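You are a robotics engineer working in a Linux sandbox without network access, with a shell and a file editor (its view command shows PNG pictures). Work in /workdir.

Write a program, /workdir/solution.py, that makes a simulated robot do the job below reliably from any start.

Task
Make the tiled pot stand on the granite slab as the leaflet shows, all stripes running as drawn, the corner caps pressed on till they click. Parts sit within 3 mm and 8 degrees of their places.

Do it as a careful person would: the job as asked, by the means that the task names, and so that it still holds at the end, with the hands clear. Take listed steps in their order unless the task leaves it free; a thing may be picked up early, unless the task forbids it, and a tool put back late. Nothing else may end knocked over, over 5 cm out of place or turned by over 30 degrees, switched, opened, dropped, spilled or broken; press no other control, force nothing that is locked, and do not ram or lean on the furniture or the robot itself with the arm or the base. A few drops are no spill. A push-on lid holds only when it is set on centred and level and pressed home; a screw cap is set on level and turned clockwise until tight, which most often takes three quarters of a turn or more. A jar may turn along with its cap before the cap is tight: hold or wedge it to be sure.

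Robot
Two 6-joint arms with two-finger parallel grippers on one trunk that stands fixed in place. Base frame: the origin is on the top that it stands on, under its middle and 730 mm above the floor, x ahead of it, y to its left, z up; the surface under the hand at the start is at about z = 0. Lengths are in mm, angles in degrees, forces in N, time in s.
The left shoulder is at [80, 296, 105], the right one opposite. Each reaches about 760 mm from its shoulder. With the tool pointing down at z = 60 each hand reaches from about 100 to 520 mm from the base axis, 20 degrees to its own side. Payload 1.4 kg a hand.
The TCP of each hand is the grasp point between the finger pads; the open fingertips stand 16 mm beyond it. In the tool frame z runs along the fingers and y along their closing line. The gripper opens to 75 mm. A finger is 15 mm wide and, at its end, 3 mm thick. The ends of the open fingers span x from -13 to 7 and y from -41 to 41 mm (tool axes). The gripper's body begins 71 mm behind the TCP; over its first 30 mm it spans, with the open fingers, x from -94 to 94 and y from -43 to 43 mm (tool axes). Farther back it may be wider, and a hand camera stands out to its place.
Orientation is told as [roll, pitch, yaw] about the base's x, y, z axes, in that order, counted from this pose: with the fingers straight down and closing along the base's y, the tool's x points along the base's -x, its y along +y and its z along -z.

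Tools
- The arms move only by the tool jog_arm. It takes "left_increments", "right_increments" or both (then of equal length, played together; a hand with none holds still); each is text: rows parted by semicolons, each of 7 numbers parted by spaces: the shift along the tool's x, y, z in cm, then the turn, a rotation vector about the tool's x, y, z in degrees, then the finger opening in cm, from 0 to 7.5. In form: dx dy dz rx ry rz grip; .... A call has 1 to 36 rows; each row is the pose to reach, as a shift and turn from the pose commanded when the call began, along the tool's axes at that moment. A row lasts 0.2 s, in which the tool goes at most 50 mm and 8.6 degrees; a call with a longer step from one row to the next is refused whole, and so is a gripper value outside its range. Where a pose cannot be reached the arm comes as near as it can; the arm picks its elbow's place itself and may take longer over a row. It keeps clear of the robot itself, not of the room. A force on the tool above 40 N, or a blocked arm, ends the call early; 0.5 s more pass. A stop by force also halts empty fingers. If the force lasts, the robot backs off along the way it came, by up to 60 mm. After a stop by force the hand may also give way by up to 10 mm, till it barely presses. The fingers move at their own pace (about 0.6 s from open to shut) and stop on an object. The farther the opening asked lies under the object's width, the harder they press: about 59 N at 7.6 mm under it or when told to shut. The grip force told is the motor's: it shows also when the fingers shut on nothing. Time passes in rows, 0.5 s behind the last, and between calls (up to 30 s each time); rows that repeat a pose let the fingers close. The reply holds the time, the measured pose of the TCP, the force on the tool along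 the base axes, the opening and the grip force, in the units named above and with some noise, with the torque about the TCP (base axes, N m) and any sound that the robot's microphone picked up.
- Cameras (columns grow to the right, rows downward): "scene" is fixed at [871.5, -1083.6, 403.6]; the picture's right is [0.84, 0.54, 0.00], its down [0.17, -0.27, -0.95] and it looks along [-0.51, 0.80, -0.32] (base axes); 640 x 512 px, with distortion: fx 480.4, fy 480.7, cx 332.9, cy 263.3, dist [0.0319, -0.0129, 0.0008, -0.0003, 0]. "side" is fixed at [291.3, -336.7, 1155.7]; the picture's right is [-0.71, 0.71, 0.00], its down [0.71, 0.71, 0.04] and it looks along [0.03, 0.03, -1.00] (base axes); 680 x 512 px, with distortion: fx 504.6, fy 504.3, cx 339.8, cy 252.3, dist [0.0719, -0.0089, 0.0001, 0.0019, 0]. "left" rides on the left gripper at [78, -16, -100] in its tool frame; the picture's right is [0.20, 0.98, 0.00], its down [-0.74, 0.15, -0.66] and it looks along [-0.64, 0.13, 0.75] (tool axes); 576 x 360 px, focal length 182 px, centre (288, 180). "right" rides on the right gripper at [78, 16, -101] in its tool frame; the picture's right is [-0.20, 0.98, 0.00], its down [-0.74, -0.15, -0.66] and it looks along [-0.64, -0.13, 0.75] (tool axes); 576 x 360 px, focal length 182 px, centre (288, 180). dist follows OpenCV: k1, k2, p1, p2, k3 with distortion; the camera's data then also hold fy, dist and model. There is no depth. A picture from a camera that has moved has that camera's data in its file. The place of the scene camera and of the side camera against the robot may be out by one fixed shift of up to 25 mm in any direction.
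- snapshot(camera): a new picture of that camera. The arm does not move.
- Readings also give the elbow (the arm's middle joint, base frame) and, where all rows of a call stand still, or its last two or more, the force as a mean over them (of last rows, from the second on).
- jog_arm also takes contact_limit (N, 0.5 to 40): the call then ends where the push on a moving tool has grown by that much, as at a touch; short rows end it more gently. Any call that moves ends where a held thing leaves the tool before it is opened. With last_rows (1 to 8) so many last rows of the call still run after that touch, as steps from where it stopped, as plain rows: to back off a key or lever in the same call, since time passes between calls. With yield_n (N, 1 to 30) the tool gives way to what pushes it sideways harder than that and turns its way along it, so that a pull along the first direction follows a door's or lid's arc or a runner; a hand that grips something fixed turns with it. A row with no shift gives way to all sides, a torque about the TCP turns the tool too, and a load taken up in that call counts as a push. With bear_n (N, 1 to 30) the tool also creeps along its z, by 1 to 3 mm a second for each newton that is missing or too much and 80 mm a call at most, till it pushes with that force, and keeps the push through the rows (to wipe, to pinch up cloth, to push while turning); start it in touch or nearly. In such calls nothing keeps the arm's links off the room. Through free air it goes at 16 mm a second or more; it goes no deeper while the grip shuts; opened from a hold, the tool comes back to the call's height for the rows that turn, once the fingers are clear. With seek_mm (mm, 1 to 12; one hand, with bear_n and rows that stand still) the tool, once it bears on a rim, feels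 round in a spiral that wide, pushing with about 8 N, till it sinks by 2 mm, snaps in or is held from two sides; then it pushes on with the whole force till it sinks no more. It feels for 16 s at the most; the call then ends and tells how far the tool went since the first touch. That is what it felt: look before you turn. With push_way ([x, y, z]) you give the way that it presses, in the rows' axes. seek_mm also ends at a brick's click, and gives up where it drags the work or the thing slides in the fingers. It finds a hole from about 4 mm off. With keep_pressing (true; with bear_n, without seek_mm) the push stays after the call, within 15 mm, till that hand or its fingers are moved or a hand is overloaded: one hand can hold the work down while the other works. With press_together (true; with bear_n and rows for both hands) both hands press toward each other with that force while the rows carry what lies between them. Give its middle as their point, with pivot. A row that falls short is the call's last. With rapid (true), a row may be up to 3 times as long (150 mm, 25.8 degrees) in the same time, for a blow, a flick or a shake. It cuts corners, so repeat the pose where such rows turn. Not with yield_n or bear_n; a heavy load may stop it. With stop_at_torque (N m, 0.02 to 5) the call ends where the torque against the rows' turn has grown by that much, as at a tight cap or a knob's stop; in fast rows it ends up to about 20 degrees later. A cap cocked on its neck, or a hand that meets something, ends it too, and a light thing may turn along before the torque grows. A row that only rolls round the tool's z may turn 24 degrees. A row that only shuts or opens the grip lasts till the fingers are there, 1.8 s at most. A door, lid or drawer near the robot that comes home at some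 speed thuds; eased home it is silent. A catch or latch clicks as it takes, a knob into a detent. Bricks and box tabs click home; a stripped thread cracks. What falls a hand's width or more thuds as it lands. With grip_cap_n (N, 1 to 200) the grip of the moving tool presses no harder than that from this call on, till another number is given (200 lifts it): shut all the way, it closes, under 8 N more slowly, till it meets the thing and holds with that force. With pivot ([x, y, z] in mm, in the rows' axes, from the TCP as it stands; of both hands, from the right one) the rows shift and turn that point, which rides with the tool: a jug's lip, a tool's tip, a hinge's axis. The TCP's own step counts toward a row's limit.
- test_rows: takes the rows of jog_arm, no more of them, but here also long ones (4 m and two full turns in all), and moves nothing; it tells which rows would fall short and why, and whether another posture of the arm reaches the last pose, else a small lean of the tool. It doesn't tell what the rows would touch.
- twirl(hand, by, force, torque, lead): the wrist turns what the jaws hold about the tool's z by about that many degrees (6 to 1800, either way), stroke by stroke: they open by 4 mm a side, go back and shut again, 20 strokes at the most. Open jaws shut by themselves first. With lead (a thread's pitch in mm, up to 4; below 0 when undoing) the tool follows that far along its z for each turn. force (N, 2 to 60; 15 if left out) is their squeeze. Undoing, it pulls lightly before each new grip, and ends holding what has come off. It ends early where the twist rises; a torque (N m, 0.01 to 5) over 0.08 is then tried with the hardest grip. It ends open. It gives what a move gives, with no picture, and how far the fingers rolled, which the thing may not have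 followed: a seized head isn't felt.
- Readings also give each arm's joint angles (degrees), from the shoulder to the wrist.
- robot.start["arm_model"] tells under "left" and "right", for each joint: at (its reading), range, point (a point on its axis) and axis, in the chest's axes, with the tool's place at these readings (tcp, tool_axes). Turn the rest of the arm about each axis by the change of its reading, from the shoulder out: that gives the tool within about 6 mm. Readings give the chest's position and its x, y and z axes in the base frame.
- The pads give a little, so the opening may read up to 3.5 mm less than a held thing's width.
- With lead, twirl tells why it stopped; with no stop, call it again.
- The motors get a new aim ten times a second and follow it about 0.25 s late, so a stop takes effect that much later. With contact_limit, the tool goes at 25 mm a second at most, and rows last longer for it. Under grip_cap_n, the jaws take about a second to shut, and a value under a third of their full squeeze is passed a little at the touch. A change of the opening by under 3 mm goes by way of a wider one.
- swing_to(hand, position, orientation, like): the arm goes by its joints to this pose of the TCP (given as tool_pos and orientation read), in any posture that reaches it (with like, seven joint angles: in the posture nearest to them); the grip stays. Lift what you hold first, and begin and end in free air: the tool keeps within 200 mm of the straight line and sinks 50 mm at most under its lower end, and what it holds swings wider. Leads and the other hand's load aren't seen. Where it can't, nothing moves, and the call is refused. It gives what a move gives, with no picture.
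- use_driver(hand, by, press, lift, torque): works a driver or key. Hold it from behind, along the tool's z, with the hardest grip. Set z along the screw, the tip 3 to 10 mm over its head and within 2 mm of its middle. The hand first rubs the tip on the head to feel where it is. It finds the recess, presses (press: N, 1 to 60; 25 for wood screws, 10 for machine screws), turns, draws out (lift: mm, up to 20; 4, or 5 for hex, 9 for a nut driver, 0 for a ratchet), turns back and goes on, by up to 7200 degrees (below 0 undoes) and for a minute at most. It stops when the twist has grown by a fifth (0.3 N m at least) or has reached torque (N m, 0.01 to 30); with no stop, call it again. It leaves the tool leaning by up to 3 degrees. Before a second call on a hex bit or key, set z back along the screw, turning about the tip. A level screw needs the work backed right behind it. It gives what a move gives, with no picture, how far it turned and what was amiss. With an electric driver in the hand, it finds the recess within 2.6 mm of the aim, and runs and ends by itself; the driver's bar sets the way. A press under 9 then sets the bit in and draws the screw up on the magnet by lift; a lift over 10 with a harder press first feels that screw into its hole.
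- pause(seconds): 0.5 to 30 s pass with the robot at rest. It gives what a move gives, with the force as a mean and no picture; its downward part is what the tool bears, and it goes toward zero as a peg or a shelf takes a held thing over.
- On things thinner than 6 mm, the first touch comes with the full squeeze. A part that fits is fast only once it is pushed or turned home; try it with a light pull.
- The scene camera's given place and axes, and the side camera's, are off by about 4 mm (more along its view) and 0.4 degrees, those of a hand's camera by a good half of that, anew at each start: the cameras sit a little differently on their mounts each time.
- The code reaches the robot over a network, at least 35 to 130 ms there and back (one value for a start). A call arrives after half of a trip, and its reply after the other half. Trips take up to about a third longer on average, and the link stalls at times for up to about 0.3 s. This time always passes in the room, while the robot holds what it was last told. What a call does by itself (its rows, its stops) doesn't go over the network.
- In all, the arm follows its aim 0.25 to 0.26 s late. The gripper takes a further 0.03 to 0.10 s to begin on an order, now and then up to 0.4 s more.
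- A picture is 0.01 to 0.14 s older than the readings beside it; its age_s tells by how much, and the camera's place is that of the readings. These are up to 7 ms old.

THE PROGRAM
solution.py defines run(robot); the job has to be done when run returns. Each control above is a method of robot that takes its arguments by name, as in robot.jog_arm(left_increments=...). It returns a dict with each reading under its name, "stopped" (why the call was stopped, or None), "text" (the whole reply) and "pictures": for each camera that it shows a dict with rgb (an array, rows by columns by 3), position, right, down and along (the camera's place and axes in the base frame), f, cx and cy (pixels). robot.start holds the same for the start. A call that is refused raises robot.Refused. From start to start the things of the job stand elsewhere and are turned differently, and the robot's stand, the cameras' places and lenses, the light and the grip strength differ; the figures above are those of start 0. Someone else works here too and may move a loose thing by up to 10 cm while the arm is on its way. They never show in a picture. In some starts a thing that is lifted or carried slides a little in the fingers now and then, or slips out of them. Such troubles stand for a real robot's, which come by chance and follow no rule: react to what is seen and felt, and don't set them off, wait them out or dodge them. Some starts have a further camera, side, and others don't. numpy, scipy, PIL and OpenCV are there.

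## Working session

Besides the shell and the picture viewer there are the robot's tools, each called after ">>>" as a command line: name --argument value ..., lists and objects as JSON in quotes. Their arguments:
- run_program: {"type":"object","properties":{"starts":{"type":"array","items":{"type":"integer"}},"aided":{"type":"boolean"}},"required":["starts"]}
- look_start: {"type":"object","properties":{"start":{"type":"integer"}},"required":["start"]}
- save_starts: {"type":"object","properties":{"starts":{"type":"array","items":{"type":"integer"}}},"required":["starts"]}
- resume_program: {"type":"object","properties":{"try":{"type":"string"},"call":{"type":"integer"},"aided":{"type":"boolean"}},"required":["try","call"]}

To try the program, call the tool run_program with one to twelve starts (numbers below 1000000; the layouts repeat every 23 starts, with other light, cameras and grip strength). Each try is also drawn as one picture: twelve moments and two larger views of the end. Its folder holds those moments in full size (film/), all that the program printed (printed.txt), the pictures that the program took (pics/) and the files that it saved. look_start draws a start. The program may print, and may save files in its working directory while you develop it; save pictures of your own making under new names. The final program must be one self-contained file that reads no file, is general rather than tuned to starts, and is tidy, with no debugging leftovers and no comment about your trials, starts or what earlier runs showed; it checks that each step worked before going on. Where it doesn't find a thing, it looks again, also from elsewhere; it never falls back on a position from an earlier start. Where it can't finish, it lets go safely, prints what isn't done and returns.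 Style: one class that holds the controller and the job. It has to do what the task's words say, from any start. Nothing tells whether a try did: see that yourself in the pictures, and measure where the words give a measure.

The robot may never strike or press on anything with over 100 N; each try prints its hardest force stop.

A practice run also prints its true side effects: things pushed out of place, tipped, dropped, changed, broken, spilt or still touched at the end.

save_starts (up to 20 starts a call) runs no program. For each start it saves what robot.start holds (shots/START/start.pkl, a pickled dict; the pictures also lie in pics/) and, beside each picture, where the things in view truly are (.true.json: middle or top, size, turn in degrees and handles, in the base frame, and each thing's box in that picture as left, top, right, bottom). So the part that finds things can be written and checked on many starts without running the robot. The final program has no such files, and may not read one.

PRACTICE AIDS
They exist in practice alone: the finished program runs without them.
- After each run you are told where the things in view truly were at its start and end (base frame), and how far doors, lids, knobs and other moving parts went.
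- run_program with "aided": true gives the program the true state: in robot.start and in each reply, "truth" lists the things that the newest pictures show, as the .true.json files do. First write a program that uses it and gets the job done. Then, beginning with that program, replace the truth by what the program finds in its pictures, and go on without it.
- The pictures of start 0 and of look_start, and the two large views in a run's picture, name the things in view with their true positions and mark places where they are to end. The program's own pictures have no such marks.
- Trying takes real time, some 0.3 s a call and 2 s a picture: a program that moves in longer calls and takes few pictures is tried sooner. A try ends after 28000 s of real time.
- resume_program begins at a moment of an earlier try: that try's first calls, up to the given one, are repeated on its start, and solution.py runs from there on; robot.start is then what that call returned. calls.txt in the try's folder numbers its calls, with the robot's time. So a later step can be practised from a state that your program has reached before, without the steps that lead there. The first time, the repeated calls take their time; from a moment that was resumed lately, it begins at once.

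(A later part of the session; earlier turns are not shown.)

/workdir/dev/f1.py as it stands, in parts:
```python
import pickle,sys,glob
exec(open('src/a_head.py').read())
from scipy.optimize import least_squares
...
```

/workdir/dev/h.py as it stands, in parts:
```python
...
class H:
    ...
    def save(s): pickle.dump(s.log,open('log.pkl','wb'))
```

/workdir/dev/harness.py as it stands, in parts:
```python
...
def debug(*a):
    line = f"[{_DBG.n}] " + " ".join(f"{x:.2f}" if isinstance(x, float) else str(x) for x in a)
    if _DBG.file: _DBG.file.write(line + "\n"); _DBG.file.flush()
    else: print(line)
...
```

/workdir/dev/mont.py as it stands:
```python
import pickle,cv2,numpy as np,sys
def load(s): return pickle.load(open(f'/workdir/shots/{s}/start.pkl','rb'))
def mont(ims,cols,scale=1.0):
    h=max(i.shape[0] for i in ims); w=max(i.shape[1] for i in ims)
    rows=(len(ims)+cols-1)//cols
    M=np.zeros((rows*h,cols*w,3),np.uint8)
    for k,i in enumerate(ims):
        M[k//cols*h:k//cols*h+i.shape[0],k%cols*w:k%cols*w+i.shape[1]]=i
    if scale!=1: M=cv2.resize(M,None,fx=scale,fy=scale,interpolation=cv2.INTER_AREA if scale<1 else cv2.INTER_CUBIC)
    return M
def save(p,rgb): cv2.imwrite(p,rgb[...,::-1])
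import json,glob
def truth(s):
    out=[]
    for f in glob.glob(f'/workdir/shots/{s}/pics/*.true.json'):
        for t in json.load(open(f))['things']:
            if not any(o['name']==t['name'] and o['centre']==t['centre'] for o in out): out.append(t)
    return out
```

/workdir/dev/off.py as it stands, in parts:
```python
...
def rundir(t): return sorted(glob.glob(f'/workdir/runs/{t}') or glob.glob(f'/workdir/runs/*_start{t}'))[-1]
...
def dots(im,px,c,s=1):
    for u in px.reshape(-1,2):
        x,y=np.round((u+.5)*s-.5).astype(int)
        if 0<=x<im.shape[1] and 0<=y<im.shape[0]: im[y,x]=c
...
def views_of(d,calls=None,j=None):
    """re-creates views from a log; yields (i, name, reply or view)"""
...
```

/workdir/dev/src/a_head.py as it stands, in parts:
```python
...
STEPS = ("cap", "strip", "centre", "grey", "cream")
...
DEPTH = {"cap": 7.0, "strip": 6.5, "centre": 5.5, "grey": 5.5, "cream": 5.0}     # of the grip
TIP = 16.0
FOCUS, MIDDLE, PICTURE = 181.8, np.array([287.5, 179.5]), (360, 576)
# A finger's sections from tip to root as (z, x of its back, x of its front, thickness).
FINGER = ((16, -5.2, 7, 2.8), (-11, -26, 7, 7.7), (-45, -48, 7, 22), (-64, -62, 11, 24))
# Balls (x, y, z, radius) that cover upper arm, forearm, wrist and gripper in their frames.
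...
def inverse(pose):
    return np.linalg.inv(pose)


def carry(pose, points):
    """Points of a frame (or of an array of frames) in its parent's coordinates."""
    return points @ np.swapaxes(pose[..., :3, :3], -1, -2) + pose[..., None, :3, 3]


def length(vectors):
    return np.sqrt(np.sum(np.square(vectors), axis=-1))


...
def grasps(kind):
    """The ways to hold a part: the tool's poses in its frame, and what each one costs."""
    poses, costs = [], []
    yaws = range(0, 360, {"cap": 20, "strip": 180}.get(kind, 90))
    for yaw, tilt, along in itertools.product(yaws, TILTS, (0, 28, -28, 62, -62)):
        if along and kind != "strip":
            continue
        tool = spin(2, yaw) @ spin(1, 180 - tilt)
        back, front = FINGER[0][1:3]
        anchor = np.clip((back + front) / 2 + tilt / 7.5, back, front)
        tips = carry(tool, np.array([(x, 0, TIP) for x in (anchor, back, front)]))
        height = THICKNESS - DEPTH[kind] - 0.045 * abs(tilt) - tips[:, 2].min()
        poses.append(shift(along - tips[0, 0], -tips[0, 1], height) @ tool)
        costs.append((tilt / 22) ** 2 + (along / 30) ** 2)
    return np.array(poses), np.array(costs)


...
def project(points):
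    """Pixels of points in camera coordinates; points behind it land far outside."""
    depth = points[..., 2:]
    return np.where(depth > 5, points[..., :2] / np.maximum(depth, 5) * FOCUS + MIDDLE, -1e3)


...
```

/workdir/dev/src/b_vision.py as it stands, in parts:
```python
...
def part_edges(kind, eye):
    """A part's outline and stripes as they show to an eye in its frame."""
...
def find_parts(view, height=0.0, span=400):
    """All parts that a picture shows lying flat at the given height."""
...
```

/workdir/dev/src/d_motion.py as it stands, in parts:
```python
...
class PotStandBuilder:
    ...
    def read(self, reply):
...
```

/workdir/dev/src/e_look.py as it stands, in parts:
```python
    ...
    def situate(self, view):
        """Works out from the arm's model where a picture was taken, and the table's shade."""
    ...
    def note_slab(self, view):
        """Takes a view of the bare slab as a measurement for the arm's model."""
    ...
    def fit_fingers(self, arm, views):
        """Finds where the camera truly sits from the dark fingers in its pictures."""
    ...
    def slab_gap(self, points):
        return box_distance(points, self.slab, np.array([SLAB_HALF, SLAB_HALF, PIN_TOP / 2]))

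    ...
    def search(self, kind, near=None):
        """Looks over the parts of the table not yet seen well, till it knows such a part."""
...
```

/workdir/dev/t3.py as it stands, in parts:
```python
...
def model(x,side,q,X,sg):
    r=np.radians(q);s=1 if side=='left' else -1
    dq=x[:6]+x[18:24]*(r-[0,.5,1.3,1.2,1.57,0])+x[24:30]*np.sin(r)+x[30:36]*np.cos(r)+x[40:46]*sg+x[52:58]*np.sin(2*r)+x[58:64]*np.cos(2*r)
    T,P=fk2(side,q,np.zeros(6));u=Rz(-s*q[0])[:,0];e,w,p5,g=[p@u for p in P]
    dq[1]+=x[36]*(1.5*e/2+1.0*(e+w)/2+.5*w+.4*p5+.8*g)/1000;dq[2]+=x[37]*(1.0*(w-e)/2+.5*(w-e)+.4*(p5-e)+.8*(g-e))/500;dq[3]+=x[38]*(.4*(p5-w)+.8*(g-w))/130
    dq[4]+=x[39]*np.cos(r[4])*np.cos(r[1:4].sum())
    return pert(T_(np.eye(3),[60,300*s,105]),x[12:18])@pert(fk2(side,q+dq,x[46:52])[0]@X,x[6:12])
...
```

```bash
cd /workdir/dev && python3 - <<'E'
s=open('src/a_head.py').read()
s=s.replace("FINGER = ((16, -5.2, 7, 2.8), (-11, -26, 7, 7.7), (-45, -48, 7, 22), (-64, -62, 11, 24))","FINGER = ((14, -6.5, 5.7, 2.8), (-13, -27.3, 5.7, 7.7), (-47, -49, 5.7, 22), (-66, -63, 10, 24))")
s=s.replace("TIP = 16.0\n","TIP, TIP_BACK, TIP_FRONT = 16.0, -6.0, 4.5     # the corners with which a finger first touches\n")
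s=s.replace('''        back, front = FINGER[0][1:3]
        anchor = np.clip((back + front) / 2 + tilt / 7.5, back, front)
        tips = carry(tool, np.array([(x, 0, TIP) for x in (anchor, back, front)]))
''','''        anchor = np.clip((TIP_BACK + TIP_FRONT) / 2 + tilt / 7.5, TIP_BACK, TIP_FRONT)
        tips = carry(tool, np.array([(x, 0, TIP) for x in (anchor, TIP_BACK, TIP_FRONT)]))
''')
open('src/a_head.py','w').write(s)
E
cat > t14.py <<'E'
from off import *
import off;off.debug=lambda *a:0
D=[]
for t in ('008_start2','008_start17','007_start0','007_start13','007_start11'):
    d=rundir(t);txt=open(d+'/debug.txt').read();m=re.search(r'\[(\d+)\] choose',txt);n=int(m[1]) if m else 99
    V=[]
    for j,i,v in views_of(d,range(n+1)): V.append(v)
    for a in j.arms: j.fit_fingers(a,[v for v in V if v.arm is a][:5])
    for v in V: j.situate(v);j.note_slab(v)
    print(t,round(j.misfit),[len(a.sights) for a in j.arms],j.arms[0].model[12:],j.arms[1].model[18:])
    j.robot=None;pickle.dump(j.__dict__,open(d+'/state_recal.pk','wb'))
    picks=[int(x) for x in re.findall(r'\[(\d+)\] part ',txt)]
    V=[v for v in V if v.camera[2,3]<230]+[v for _,i,v in views_of(d,picks,j)]
    for v in V:
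        j.situate(v)
        for p in find_parts(v,span=200):
            if p.sharpness>.7 and p.likeness>.8 and j.slab_gap(p.pose[None,:3,3])[0]>15: D.append((t,v.call,p.kind,np.uint8(v.image),v.clear>0,inverse(v.camera)@p.pose,v.camera,v.table,v.tint))
pickle.dump(D,open('close.pkl','wb'));print({k:sum(d[2]==k for d in D) for k in STEPS})
E
python3 t14.py
```

```text
008_start2 125 [10, 11] [-1.99  2.32  4.58  0.54 -0.1   0.01  0.19 -0.61  0.36 -0.16  0.3   0.07] [-0.33 -0.05  0.65 -0.39  0.06  0.02]
008_start17 57 [10, 9] [ 4.59 -0.19  0.02 -0.05 -1.19  0.01  0.06  0.11  0.22  0.02  0.22 -0.02] [-0.23  0.13  0.25  0.08 -0.19  0.03]
007_start0 90 [9, 9] [-8.4   0.98 -0.08  0.63 -1.   -0.02  0.46 -0.48  0.12  0.04  0.    0.08] [ 0.15 -0.06  0.25 -0.13 -0.01  0.01]
007_start13 83 [11, 11] [-1.64  0.54  2.41  0.15 -0.77 -0.02 -0.27 -0.23  0.68 -0.03  0.34  0.01] [ 0.06 -0.08  0.22  0.03  0.17 -0.02]
007_start11 78 [10, 11] [-5.39 -0.72  1.1   0.12 -0.52 -0.02 -0.2   0.14  0.32  0.18  0.12 -0.06] [ 0.4  -0.04  0.77 -0.04  0.05 -0.05]
{'cap': 62, 'strip': 19, 'centre': 16, 'grey': 4, 'cream': 1}
```

```bash
cd /workdir/dev && cat > t15.py <<'E'
from off import *
D=pickle.load(open('close.pkl','rb'));ims=[]
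for k in STEPS:
    sel=sorted([d for d in D if d[2]==k],key=lambda d:length(d[5][:3,3]))
    for d in sel[:9:3]+sel[-1:]:
        c=project(carry(d[5],np.array([[0,0,5.]])))[0];h=int({'cap':20,'strip':60}.get(k,42)*FOCUS/d[5][2,3]);s=220/(2*h)
        M=np.array([[s,0,110-s*c[0]],[0,s,110-s*c[1]]]);im=cv2.warpAffine(d[3],M,(220,220),flags=cv2.INTER_CUBIC)
        im=np.uint8(255*(im/255)**.7)
        dots(im,project(carry(d[5],part_edges(k,inverse(d[5])[:3,3])[:,:3]))*s+M[:,2],(0,255,0));ims.append(im)
save('a.png',mont([ims[4*(i%5)+i//5] for i in range(20)],5))
E
python3 t15.py
```

```text
Traceback (most recent call last):
  File "/workdir/dev/t15.py", line 10, in <module>
    save('a.png',mont([ims[4*(i%5)+i//5] for i in range(20)],5))
                       ~~~^^^^^^^^^^^^^^
IndexError: list index out of range
```

View /workdir/dev/a.png

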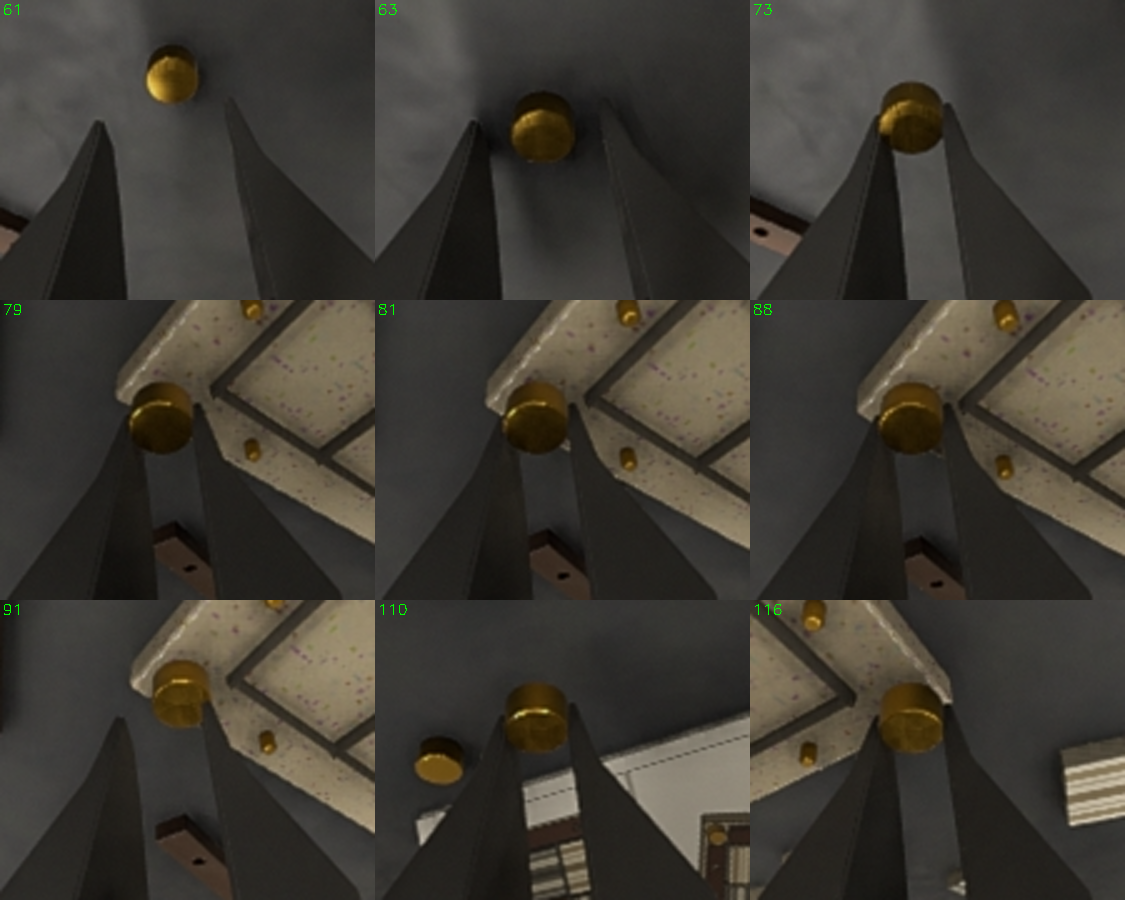

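```bash
cd /workdir/dev; ls -la . src runs; wc -l src/*.py harness.py off.py; cat build.sh; cat src/a_head.py
```

```text
.:
total 132136
drwxr-xr-x 4 agent agent     4096 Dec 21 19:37 .
drwxr-xr-x 8 agent agent     4096 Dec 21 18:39 ..
drwxr-xr-x 2 agent agent     4096 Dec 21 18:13 __pycache__
-rw-r--r-- 1 agent agent   943597 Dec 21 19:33 a.png
-rw-r--r-- 1 agent agent   884989 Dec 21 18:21 b.png
-rwxr-xr-x 1 agent agent      286 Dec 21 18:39 build.sh
-rw-r--r-- 1 agent agent   893190 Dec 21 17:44 c.png
-rw-r--r-- 1 agent agent   444802 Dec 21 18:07 cal.pkl
-rw-r--r-- 1 agent agent 84648847 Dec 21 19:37 close.pkl
-rw-r--r-- 1 agent agent    55303 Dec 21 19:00 det.pkl
-rw-r--r-- 1 agent agent     2642 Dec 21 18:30 f1.py
-rw-r--r-- 1 agent agent  9956798 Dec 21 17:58 fits0.pkl
-rw-r--r-- 1 agent agent 37337558 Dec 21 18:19 fits1.pkl
-rw-r--r-- 1 agent agent     1379 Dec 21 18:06 h.py
-rw-r--r-- 1 agent agent     1581 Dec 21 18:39 harness.py
-rw-r--r-- 1 agent agent     1934 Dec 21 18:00 kin.py
-rw-r--r-- 1 agent agent     1962 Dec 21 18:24 leaf.pkl
-rw-r--r-- 1 agent agent      833 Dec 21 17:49 mont.py
-rw-r--r-- 1 agent agent     3087 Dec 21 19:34 off.py
drwxr-xr-x 2 agent agent     4096 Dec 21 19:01 src
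-rw-r--r-- 1 agent agent     1195 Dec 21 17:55 t1.py
-rw-r--r-- 1 agent agent     1012 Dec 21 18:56 t10.py
-rw-r--r-- 1 agent agent      579 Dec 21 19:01 t11.py
-rw-r--r-- 1 agent agent      395 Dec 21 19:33 t12.py
-rw-r--r-- 1 agent agent     1050 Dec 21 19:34 t13.py
-rw-r--r-- 1 agent agent     1100 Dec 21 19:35 t14.py
-rw-r--r-- 1 agent agent      633 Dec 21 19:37 t15.py
-rw-r--r-- 1 agent agent     2075 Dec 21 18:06 t2.py
-rw-r--r-- 1 agent agent     2604 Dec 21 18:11 t3.py
-rw-r--r-- 1 agent agent      945 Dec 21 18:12 t4.py
-rw-r--r-- 1 agent agent      961 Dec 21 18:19 t5.py
-rw-r--r-- 1 agent agent     1769 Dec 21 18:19 t6.py
-rw-r--r-- 1 agent agent      581 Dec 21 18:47 t7.py
-rw-r--r-- 1 agent agent      983 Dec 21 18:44 t8.py
-rw-r--r-- 1 agent agent     1344 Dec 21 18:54 t9.py
-rw-r--r-- 1 agent agent     3088 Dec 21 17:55 v0.py
-rw-r--r-- 1 agent agent      482 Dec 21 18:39 x_blind.py
-rw-r--r-- 1 agent agent      232 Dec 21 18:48 x_survey.py

src:
total 92
drwxr-xr-x 2 agent agent  4096 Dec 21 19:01 .
drwxr-xr-x 4 agent agent  4096 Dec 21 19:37 ..
-rw-r--r-- 1 agent agent 19821 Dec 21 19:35 a_head.py
-rw-r--r-- 1 agent agent 15512 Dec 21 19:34 b_vision.py
-rw-r--r-- 1 agent agent    63 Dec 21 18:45 c_errors.py
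-rw-r--r-- 1 agent agent  8497 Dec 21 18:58 d_motion.py
-rw-r--r-- 1 agent agent 13112 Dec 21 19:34 e_look.py
-rw-r--r-- 1 agent agent  5987 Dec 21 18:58 f_plan.py
-rw-r--r-- 1 agent agent  7228 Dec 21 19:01 g_work.py
  453 src/a_head.py
  291 src/b_vision.py
    4 src/c_errors.py
  162 src/d_motion.py
  243 src/e_look.py
   98 src/f_plan.py
  147 src/g_work.py
   33 harness.py
   59 off.py
 1490 total
#!/bin/bash
# build.sh [final] [extra dev file]
cd /workdir/dev
if [ "$1" = final ]; then cat src/*.py | grep -v '#dbg' > ../solution.py
else (cat src/*.py; echo; cat harness.py; [ -n "$1" ] && cat "$1") > ../solution.py; fi
python3 -m py_compile ../solution.py && wc -l ../solution.py
"""Assembles the tiled pot stand: corner caps, edge strips, centre tile, grey tiles, cream tiles.

Lengths are in mm, angles in degrees.  Poses are 4 x 4 matrices; a part's frame lies in the
middle of its underside, with x along its stripes or its length.
"""
import itertools
from functools import lru_cache
from types import SimpleNamespace as Record

import cv2
import numpy as np
from scipy.spatial.transform import Rotation

cv2.setNumThreads(1)

# ---------------------------------------------------------------------------- the kit
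SLAB_HALF, SLAB_BOTTOM, SLAB_TOP, PIN_TOP = 102.0, 3.0, 16.0, 24.0
PITCH, RIB_WIDTH, RIB_HEIGHT = 52.0, 2.5, 4.0
BORDER, DOWEL, HOLE_RADIUS = 90.0, 50.0, 3.6
THICKNESS = 11.0
STEPS = ("cap", "strip", "centre", "grey", "cream")
TILES = ("centre", "grey", "cream")
HALF = {"cap": (9.5, 9.5), "strip": (78.0, 9.0), "centre": (24.0, 24.0),
        "grey": (24.0, 24.0), "cream": (24.0, 24.0)}
# One quarter of the pattern as (x, y, direction); the rest follows by quarter turns.
QUARTER = {"cap": (BORDER, BORDER, 0), "strip": (0, BORDER, 0), "centre": (0, 0, 0),
           "grey": (0, PITCH, 0), "cream": (PITCH, PITCH, 0)}
# The tiles' bands from the middle outward, as (outer limit, brightness).
BANDS = {"centre": ((7.0, .45), (9.7, 1), (15.0, .45), (19.5, 1), (24, .45)),
         "grey": ((2.9, .35), (7.2, .5), (14.4, 1), (18.0, .5), (21.0, .8), (24, .5)),
         "cream": ((3.6, .55), (8.8, 1), (10.8, .8), (14.2, 1), (19.2, .65), (24, 1))}
TABLE_SHADE = 0.3
# Each kind's range of warmth and of brightness against the table.
COLOURS = {"cap": (0.15, 1, 0.6, 9), "strip": (0.05, 0.5, 0.5, 1.6), "centre": (0, 0.5, 1.2, 9),
           "grey": (-0.12, 0.12, 1.2, 9), "cream": (-0.05, 0.25, 1.4, 9)}
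LEAFLET_HALF, LEAFLET_LENGTH, LEAFLET_LEAN, WALL_GAP = 210.0, 297.0, 60.0, 145.0

# ---------------------------------------------------------------------------- the robot
SIDES = {"left": 1, "right": -1}
JOINT_MIN = np.array([-148, -88, 16, -88, 2, -118.0])
JOINT_MAX = np.array([173, 118, 175, 88, 178, 118.0])
FRICTION = np.array([0.25, 0.65, 0.6, 0.55, 0.55, 0.38])     # lag of a sliding joint
# An arm's model: joint offsets, sag, shift and turn of its foot, shift and turn of its camera.
MODEL = np.array([0.0] * 6 + [0, 0.3, 0.6, 0.45, -0.43, 0] + [0, 0, 0, 0, -0.6, 0] + [0] * 6)
MODEL_SPREAD = np.array([1.5, 1.5, 2, 3, 3, 2, 0.01, 0.15, 0.6, 0.3, 0.2, 0.01,
                         12, 8, 5, 0.5, 0.6, 0.3, 0.7, 0.7, 0.7, 0.3, 0.3, 0.3])
FOLDED = np.array([35, -10, 105, 84, 90, 0.0])
OPEN = 75.0
CARRY_HEIGHT = 42.0
TILTS = (0, 12, -12, 22, -24, 31, 39, 46)       # of the fingers about their closing line
DEPTH = {"cap": 7.0, "strip": 6.5, "centre": 5.5, "grey": 5.5, "cream": 5.0}     # of the grip
TIP, TIP_BACK, TIP_FRONT = 16.0, -6.0, 4.5     # the corners with which a finger first touches
FOCUS, MIDDLE, PICTURE = 181.8, np.array([287.5, 179.5]), (360, 576)
# A finger's sections from tip to root as (z, x of its back, x of its front, thickness).
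FINGER = ((14, -6.5, 5.7, 2.8), (-13, -27.3, 5.7, 7.7), (-47, -49, 5.7, 22), (-66, -63, 10, 24))
# Balls (x, y, z, radius) that cover upper arm, forearm, wrist and gripper in their frames.
BALLS = tuple(np.array(balls, float) for balls in (
    [(0, 0, z, 48) for z in (0, 66, 132, 198, 264)],
    [(-30, 0, 25, 45)] + [(-60, 0, z, 40) for z in (65, 110, 155, 200)],
    [(0, 0, 0, 44), (0, 0, 74, 42)],
    [(-44, 0, -125, 38), (35, 0, -118, 22), (80, 0, -106, 24)]
    + [(x, y, -84, 26) for x in (-12, -70) for y in (-34, 0, 34)]))
# Balls that cover the mast and the arms' feet.
TRUNK = np.array([(0, 0, z, 55) for z in range(0, 600, 50)]
                 + [(60, y, z, 50) for y in (300, -300) for z in (10, 55)], float)

# Colour channels in which an edge is brighter on a known side.
LIGHT, BRASS, ANY = np.full(3, 1 / 3), np.array([0.55, 0, -0.85]), np.zeros(3)


# ---------------------------------------------------------------------------- geometry
def shift(x=0.0, y=0.0, z=0.0):
    pose = np.eye(4)
    pose[:3, 3] = x, y, z
    return pose


def spin(axis, angle):
    """Turn (or array of turns) about coordinate axis 0, 1 or 2."""
    angle = np.radians(angle)
    pose = np.zeros(np.shape(angle) + (4, 4))
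    i, j = (axis + 1) % 3, (axis + 2) % 3
    pose[..., axis, axis] = pose[..., 3, 3] = 1
    pose[..., i, i] = pose[..., j, j] = np.cos(angle)
    pose[..., j, i] = np.sin(angle)
    pose[..., i, j] = -pose[..., j, i]
    return pose


def flat(x, y, yaw, z=0.0):
    return shift(x, y, z) @ spin(2, yaw)


def heading(pose):
    return np.degrees(np.arctan2(pose[..., 1, 0], pose[..., 0, 0]))


def lean(pose):
    return np.degrees(np.arccos(np.clip(pose[2, 2], -1, 1)))


def levelled(pose, z):
    return flat(pose[0, 3], pose[1, 3], heading(pose), z)


def from_vector(vector):
    """Pose from a shift and a rotation vector."""
    pose = shift(*vector[:3])
    pose[:3, :3] = cv2.Rodrigues(np.radians(np.array(vector[3:6], float)))[0]
    return pose


def to_vector(pose):
    turn = Rotation.from_matrix(pose[..., :3, :3]).as_rotvec(degrees=True)
    return np.concatenate([pose[..., :3, 3], turn], axis=-1)


def inverse(pose):
    return np.linalg.inv(pose)


def carry(pose, points):
    """Points of a frame (or of an array of frames) in its parent's coordinates."""
    return points @ np.swapaxes(pose[..., :3, :3], -1, -2) + pose[..., None, :3, 3]


def length(vectors):
    return np.sqrt(np.sum(np.square(vectors), axis=-1))


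def wrap(angle, period=360.0):
    return (angle + period / 2) % period - period / 2


def box_distance(points, pose, half):
    """Signed distance of points from a box that stands on the xy plane of its frame."""
    out = np.abs(carry(inverse(pose), points) - (0, 0, half[2])) - half
    return length(np.maximum(out, 0)) + np.minimum(out.max(axis=-1), 0)


def segment_distance(points, start, end):
    along = end - start
    part = np.clip(np.sum((points - start) * along, -1) / np.sum(along * along, -1), 0, 1)
    return length(points - start - part[..., None] * along)


def leaflet_distance(points, leaflet):
    """Signed distance from the leaning leaflet and the wall behind it.

    The leaflet's frame lies in the middle of its foot, with x toward the wall.
    """
    x, y, z = np.moveaxis(carry(inverse(leaflet), points), -1, 0)
    slope = np.radians(LEAFLET_LEAN)
    front = z * np.cos(slope) - x * np.sin(slope)
    beside = np.maximum(np.abs(y) - LEAFLET_HALF, z - LEAFLET_LENGTH * np.sin(slope))
    return np.minimum(np.maximum(front, beside), WALL_GAP - x)


def half_size(kind):
    return np.array([*HALF[kind], THICKNESS / 2])


def outline(kind):
    """Points round the underside of a part."""
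    x, y = HALF[kind]
    return np.array([(a, b, 0) for a in np.linspace(-x, x, 2 + int(x // 16)) for b in (-y, 0, y)])


def overlap(first, second):
    """Whether two parts claim the same piece of table."""
    return any(box_distance(carry(a.pose, 0.8 * outline(a.kind) + (0, 0, THICKNESS / 2)), b.pose,
                            half_size(b.kind)).min() < 0
               for a, b in ((first, second), (second, first)))


def width(kind):
    return 2 * HALF[kind][1]


# ---------------------------------------------------------------------------- kinematics
def links(side, q):
    """Frames of upper arm, forearm, wrist and tool for joint angles q, from the shoulder."""
    q = np.moveaxis(np.asarray(q, float), -1, 0)
    upper = spin(2, -side * q[0]) @ shift(x=20) @ spin(1, q[1])
    fore = upper @ shift(z=264) @ spin(1, q[2])
    wrist = fore @ shift(x=-60, z=245) @ spin(1, q[3])
    tool = (wrist @ shift(z=74) @ spin(0, side * (90 - q[4])) @ spin(2, -side * q[5])
            @ shift(x=44, z=166.3))
    return upper, fore, wrist, tool


def to_polar(q):
    """Joint angles with the three pitch joints told as wrist radius, height and pitch."""
    upper, fore = np.radians(q[..., 1]), np.radians(q[..., 1] + q[..., 2])
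    polar = np.array(q, float)
    polar[..., 1] = 264 * np.sin(upper) + 245 * np.sin(fore) - 60 * np.cos(fore)
    polar[..., 2] = 264 * np.cos(upper) + 245 * np.cos(fore) + 60 * np.sin(fore)
    polar[..., 3] = q[..., 1:4].sum(axis=-1)
    return polar


def from_polar(polar):
    """The inverse of to_polar; not a number where the wrist is out of reach."""
    radius, height, fore = polar[..., 1], polar[..., 2], np.hypot(60, 245)
    cosine = (radius ** 2 + height ** 2 - 264 ** 2 - fore ** 2) / (2 * 264 * fore)
    bend = np.arccos(np.where(np.abs(cosine) <= 1, cosine, np.nan))
    q = np.array(polar, float)
    q[..., 1] = np.degrees(np.arctan2(radius, height)
                           - np.arctan2(fore * np.sin(bend), 264 + fore * np.cos(bend)))
    q[..., 2] = np.degrees(bend + np.arctan2(60, 245))
    q[..., 3] = polar[..., 3] - q[..., 1] - q[..., 2]
    return q


def solve_joints(side, tool):
    """Joint angles for a tool pose that is told from the shoulder."""
    hub = (tool @ shift(x=-44, z=-166.3))[..., :3, 3]
    azimuth = np.degrees(np.arctan2(hub[..., 1], hub[..., 0]))
    axes = spin(2, -azimuth) @ tool
    pitch = np.arctan2(axes[..., 0, 2], axes[..., 2, 2]) % (2 * np.pi)
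    return from_polar(np.stack([
        -side * azimuth, length(hub[..., :2]) - 20 - 74 * np.sin(pitch),
        hub[..., 2] - 74 * np.cos(pitch), np.degrees(pitch),
        90 + side * np.degrees(np.arcsin(np.clip(axes[..., 1, 2], -1, 1))),
        -side * np.degrees(np.arctan2(axes[..., 1, 0], axes[..., 1, 1]))], axis=-1))


def joint_room(q):
    """Degrees to the nearest joint limit; negative where out of range or reach."""
    return np.nan_to_num(np.minimum(q - JOINT_MIN, JOINT_MAX - q).min(axis=-1), nan=-99)


def joint_errors(q, model):
    """What the joints truly stand beyond their readings: offsets and sag under weight."""
    pitch = np.radians(np.cumsum(q[..., 1:4], axis=-1))
    wrist = np.sin(pitch[..., 2])
    fore = np.sin(pitch[..., 1] - 0.24) + 0.3 * wrist
    sag = np.stack([0 * wrist, 1.3 * np.sin(pitch[..., 0]) + fore, fore, wrist,
                    np.cos(np.radians(q[..., 4])) * np.cos(pitch[..., 2]), 0 * wrist], axis=-1)
    return model[:6] + model[6:12] * sag


def camera_mount(side):
    axes = np.array([[0.2029 * side, -0.7385, -0.6429], [0.9792, 0.1531 * side, 0.1332 * side],
                     [0.0, -0.6566, 0.7543]])
    mount = shift(78.14, -16.25 * side, -100.66)
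    mount[:3, :3] = Rotation.from_matrix(axes).as_matrix()
    return mount


def shoulder(side):
    return shift(60, 300 * side, 105)


def reached(arm, q):
    """Where the links of an arm truly are when its joints read q."""
    return [arm.base @ frame for frame in links(arm.side, q + joint_errors(q, arm.model))]


def tool_pose(arm, q):
    return reached(arm, q)[3]


def joints_for(arm, pose):
    """The readings at which the tool truly has this pose."""
    true = solve_joints(arm.side, inverse(arm.base) @ pose)
    return true - joint_errors(true - joint_errors(true, arm.model), arm.model)


def set_model(arm, model):
    arm.model = model
    arm.base = shoulder(arm.side) @ from_vector(model[12:18])
    arm.mount = shift(z=TIP) @ from_vector(model[18:24]) @ shift(z=-TIP) @ arm.finger_mount


def lookout_postures():
    """An even spread of postures from which a hand camera overlooks the table."""
    low, high = (-125, 190, 170, 130, 65, -112), (100, 480, 330, 190, 115, 112)
    postures = from_polar(np.random.default_rng(0).uniform(low, high, (5000, 6)))
    return postures[joint_room(postures) > 3]


def finger_corners(opening):
    """Corners in the tool frame, by finger, section and corner."""
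    return np.array([[[(x, sign * (opening / 2 + y), z) for x in (back, front) for y in (0, thick)]
                      for z, back, front, thick in FINGER] for sign in (1, -1)])


def arm_balls(arm, q):
    """Centres and radii of the balls that cover an arm but for its fingers."""
    balls = [part.copy() for part in BALLS]
    balls[3][1:3, 1] = -arm.side * np.array([8, 16])
    centres = [carry(frame, part[:, :3]) for frame, part in zip(reached(arm, q), balls)]
    return np.concatenate(centres, axis=-2), np.concatenate(balls)[:, 3]


def paced(side, path, step, turn):
    """Picks rows from a dense joint path so that the tool starts and stops softly."""
    tools = links(side, path)[3]
    moves = to_vector(inverse(tools[:-1]) @ tools[1:])
    effort = np.maximum(length(moves[:, :3]) / step, length(moves[:, 3:]) / turn) + 1e-9
    effort = np.r_[0, np.cumsum(effort)]
    speed = np.ones(int(effort[-1] + 3))
    speed[[1, -2]], speed[[0, -1]] = 0.7, 0.3
    marks = np.cumsum(speed) / speed.sum() * effort[-1]
    return np.stack([np.interp(marks, effort, joint) for joint in path.T], axis=1)


def between(corners, count=16):
    """A dense path of straight legs through the given corners."""
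    legs = [np.linspace(a, b, count, endpoint=False) for a, b in zip(corners, corners[1:])]
    return np.concatenate(legs + [[corners[-1]]])


def finger_skin(opening):
    """Points that lie densely on the fingers' long edges, in the tool frame."""
    corners = finger_corners(opening)
    edges = [np.linspace(corners[:, k], corners[:, k + 1], 5) for k in range(len(FINGER) - 1)]
    return np.reshape(edges, (-1, 3))


def symmetries(kind):
    """The turns that leave a part looking the same."""
    return spin(2, np.arange(0.0, 360, {"cap": 20, "centre": 90}.get(kind, 180)))


@lru_cache(None)
def grasps(kind):
    """The ways to hold a part: the tool's poses in its frame, and what each one costs."""
    poses, costs = [], []
    yaws = range(0, 360, {"cap": 20, "strip": 180}.get(kind, 90))
    for yaw, tilt, along in itertools.product(yaws, TILTS, (0, 28, -28, 62, -62)):
        if along and kind != "strip":
            continue
        tool = spin(2, yaw) @ spin(1, 180 - tilt)
        anchor = np.clip((TIP_BACK + TIP_FRONT) / 2 + tilt / 7.5, TIP_BACK, TIP_FRONT)
        tips = carry(tool, np.array([(x, 0, TIP) for x in (anchor, TIP_BACK, TIP_FRONT)]))
        height = THICKNESS - DEPTH[kind] - 0.045 * abs(tilt) - tips[:, 2].min()
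        poses.append(shift(along - tips[0, 0], -tips[0, 1], height) @ tool)
        costs.append((tilt / 22) ** 2 + (along / 30) ** 2)
    return np.array(poses), np.array(costs)


# ---------------------------------------------------------------------------- pictures
def project(points):
    """Pixels of points in camera coordinates; points behind it land far outside."""
    depth = points[..., 2:]
    return np.where(depth > 5, points[..., :2] / np.maximum(depth, 5) * FOCUS + MIDDLE, -1e3)


def sample(image, pixels):
    pixels = np.clip(pixels, -1e3, 2e3).astype(np.float32)
    grid = pixels.reshape(len(pixels), -1, 2)
    values = cv2.remap(image, grid, None, cv2.INTER_LINEAR, borderMode=cv2.BORDER_CONSTANT)
    return values.reshape(pixels.shape[:-1] + image.shape[2:])


def fill_hull(mask, pixels, value):
    hull = cv2.convexHull(np.clip(pixels, -3e3, 3e3).astype(np.float32))
    cv2.fillConvexPoly(mask, np.round(hull).astype(np.int32), value)


def straight_edge(start, end, dark_side, channel=LIGHT, spacing=3.0):
    """Samples of an edge, one per row: point, tangent, way to its dark side, channel."""
    start, end = np.array(start, float), np.array(end, float)
    count = max(2, int(length(end - start) / spacing) + 1)
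    rest = np.r_[(end - start) / length(end - start), dark_side, channel]
    return np.c_[np.linspace(start, end, count), np.tile(rest, (count, 1))]


def round_edge(centre, radius, angles, outward, channel):
    way = np.c_[np.cos(angles), np.sin(angles), 0 * angles]
    return np.c_[centre + radius * way, np.cross((0, 0, 1), way), outward * way,
                 np.tile(channel, (len(angles), 1))]


def moved_edges(pose, edges):
    turn = pose[:3, :3].T
    return np.c_[carry(pose, edges[:, :3]), edges[:, 3:6] @ turn, edges[:, 6:9] @ turn,
                 edges[:, 9:]]


def hidden(eye, points, pose, half):
    """Which points a box hides from the eye."""
    local = inverse(pose @ shift(z=THICKNESS / 2))
    start = carry(local, eye[None])
    ray = carry(local, points) - start
    ray[np.abs(ray) < 1e-9] = 1e-9
    near, far = (-half - start) / ray, (half - start) / ray
    enter, leave = np.minimum(near, far).max(axis=1), np.maximum(near, far).min(axis=1)
    return (enter < leave) & (enter < 1) & (leave > 0)


def find_edges(view, pose, edges, reach):
    """Looks across each edge sample for the true edge, up to reach pixels away.

    Returns the samples that can be seen, the pixels found, their normals and whether found.
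    """
    points = carry(pose, edges[:, :3])
    pixels = project(points)
    seen = sample(view.clear, pixels) > 0.99
    if not seen.any():
        return edges[seen], pixels[seen], pixels[seen], seen[seen]
    edges, points, pixels = edges[seen], points[seen], pixels[seen]
    tangent = project(points + 0.1 * edges[:, 3:6] @ pose[:3, :3].T) - pixels
    tangent /= length(tangent)[:, None] + 1e-12
    normal = tangent[:, ::-1] * (-1, 1)
    dark = project(points + 0.1 * edges[:, 6:9] @ pose[:3, :3].T) - pixels
    normal *= np.where(np.sum(dark * normal, 1) < 0, -1, 1)[:, None]
    offsets = np.arange(-reach - 1, reach + 1.01, 0.5)
    track = pixels[:, None] + normal[:, None] * offsets[:, None]
    profile = sum(sample(view.image, track + k * tangent[:, None]) for k in (-0.8, 0, 0.8)) / 3
    step = profile[:, :-3] - profile[:, 3:]
    offsets = offsets[:-3] + 0.75
    grey = step.mean(axis=2)
    unsigned = np.sqrt(grey ** 2 + 2 * np.sum((step - grey[..., None]) ** 2, axis=2))
    strength = np.where(edges[:, 9:12].any(axis=1)[:, None],
                        np.einsum("nkc,nc->nk", step, edges[:, 9:12]), unsigned)
    peak = (strength[:, 1:-1] >= strength[:, :-2]) & (strength[:, 1:-1] > strength[:, 2:])
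    rating = peak * strength[:, 1:-1] / (1 + (offsets[1:-1] / reach) ** 2)
    best, rows = rating.argmax(axis=1) + 1, np.arange(len(edges))
    before, top, after = (strength[rows, best + k] for k in (-1, 0, 1))
    fine = np.clip(0.5 * (after - before) / np.maximum(2 * top - before - after, 1e-6), -1, 1)
    found = (rating.max(axis=1) > 0) & (top > 4)
    return edges, pixels + normal * (offsets[best] + 0.5 * fine)[:, None], normal, found


def fit_pose(view, pose, samples, spread, reaches=(5, 3, 2, 1.5), prior=None):
    """Refines a thing's pose in the camera's frame so that its edges meet the picture's.

    spread is how far the pose may lie from the prior, along and about the thing's own axes.
    """
    prior = pose if prior is None else prior
    stiffness = np.diag(1 / np.square(np.array(spread, float)))
    fit = Record(pose=pose, count=0, share=0.0, information=stiffness)
    for reach in reaches:
        edges, pixels, normal, found = find_edges(view, pose, samples, reach)
        if found.sum() < 6:
            return Record(pose=prior, count=0, share=0.0, information=stiffness)
        points, pixels, normal = edges[found, :3], pixels[found], normal[found]
        for scale in (reach / 2, reach / 3, reach / 4):
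            seen = carry(pose, points)
            miss = np.sum((project(seen) - pixels) * normal, axis=1)
            slope = np.c_[normal, -np.sum(normal * seen[:, :2], 1) / seen[:, 2]]
            slope = slope * FOCUS / seen[:, 2:] @ pose[:3, :3]
            jacobian = np.c_[slope, np.radians(np.cross(points, slope))]
            weighted = jacobian.T / (1 + (miss / scale) ** 2) / 0.5 ** 2
            information = weighted @ jacobian + stiffness
            pull = weighted @ miss + stiffness @ to_vector(inverse(prior) @ pose)
            pose = pose @ from_vector(-np.linalg.solve(information, pull))
        count = int(np.sum(np.abs(miss) < 0.8))
        fit = Record(pose=pose, count=count, share=count / len(edges), information=information)
    return fitls: cannot access 'runs': No such file or directory
```

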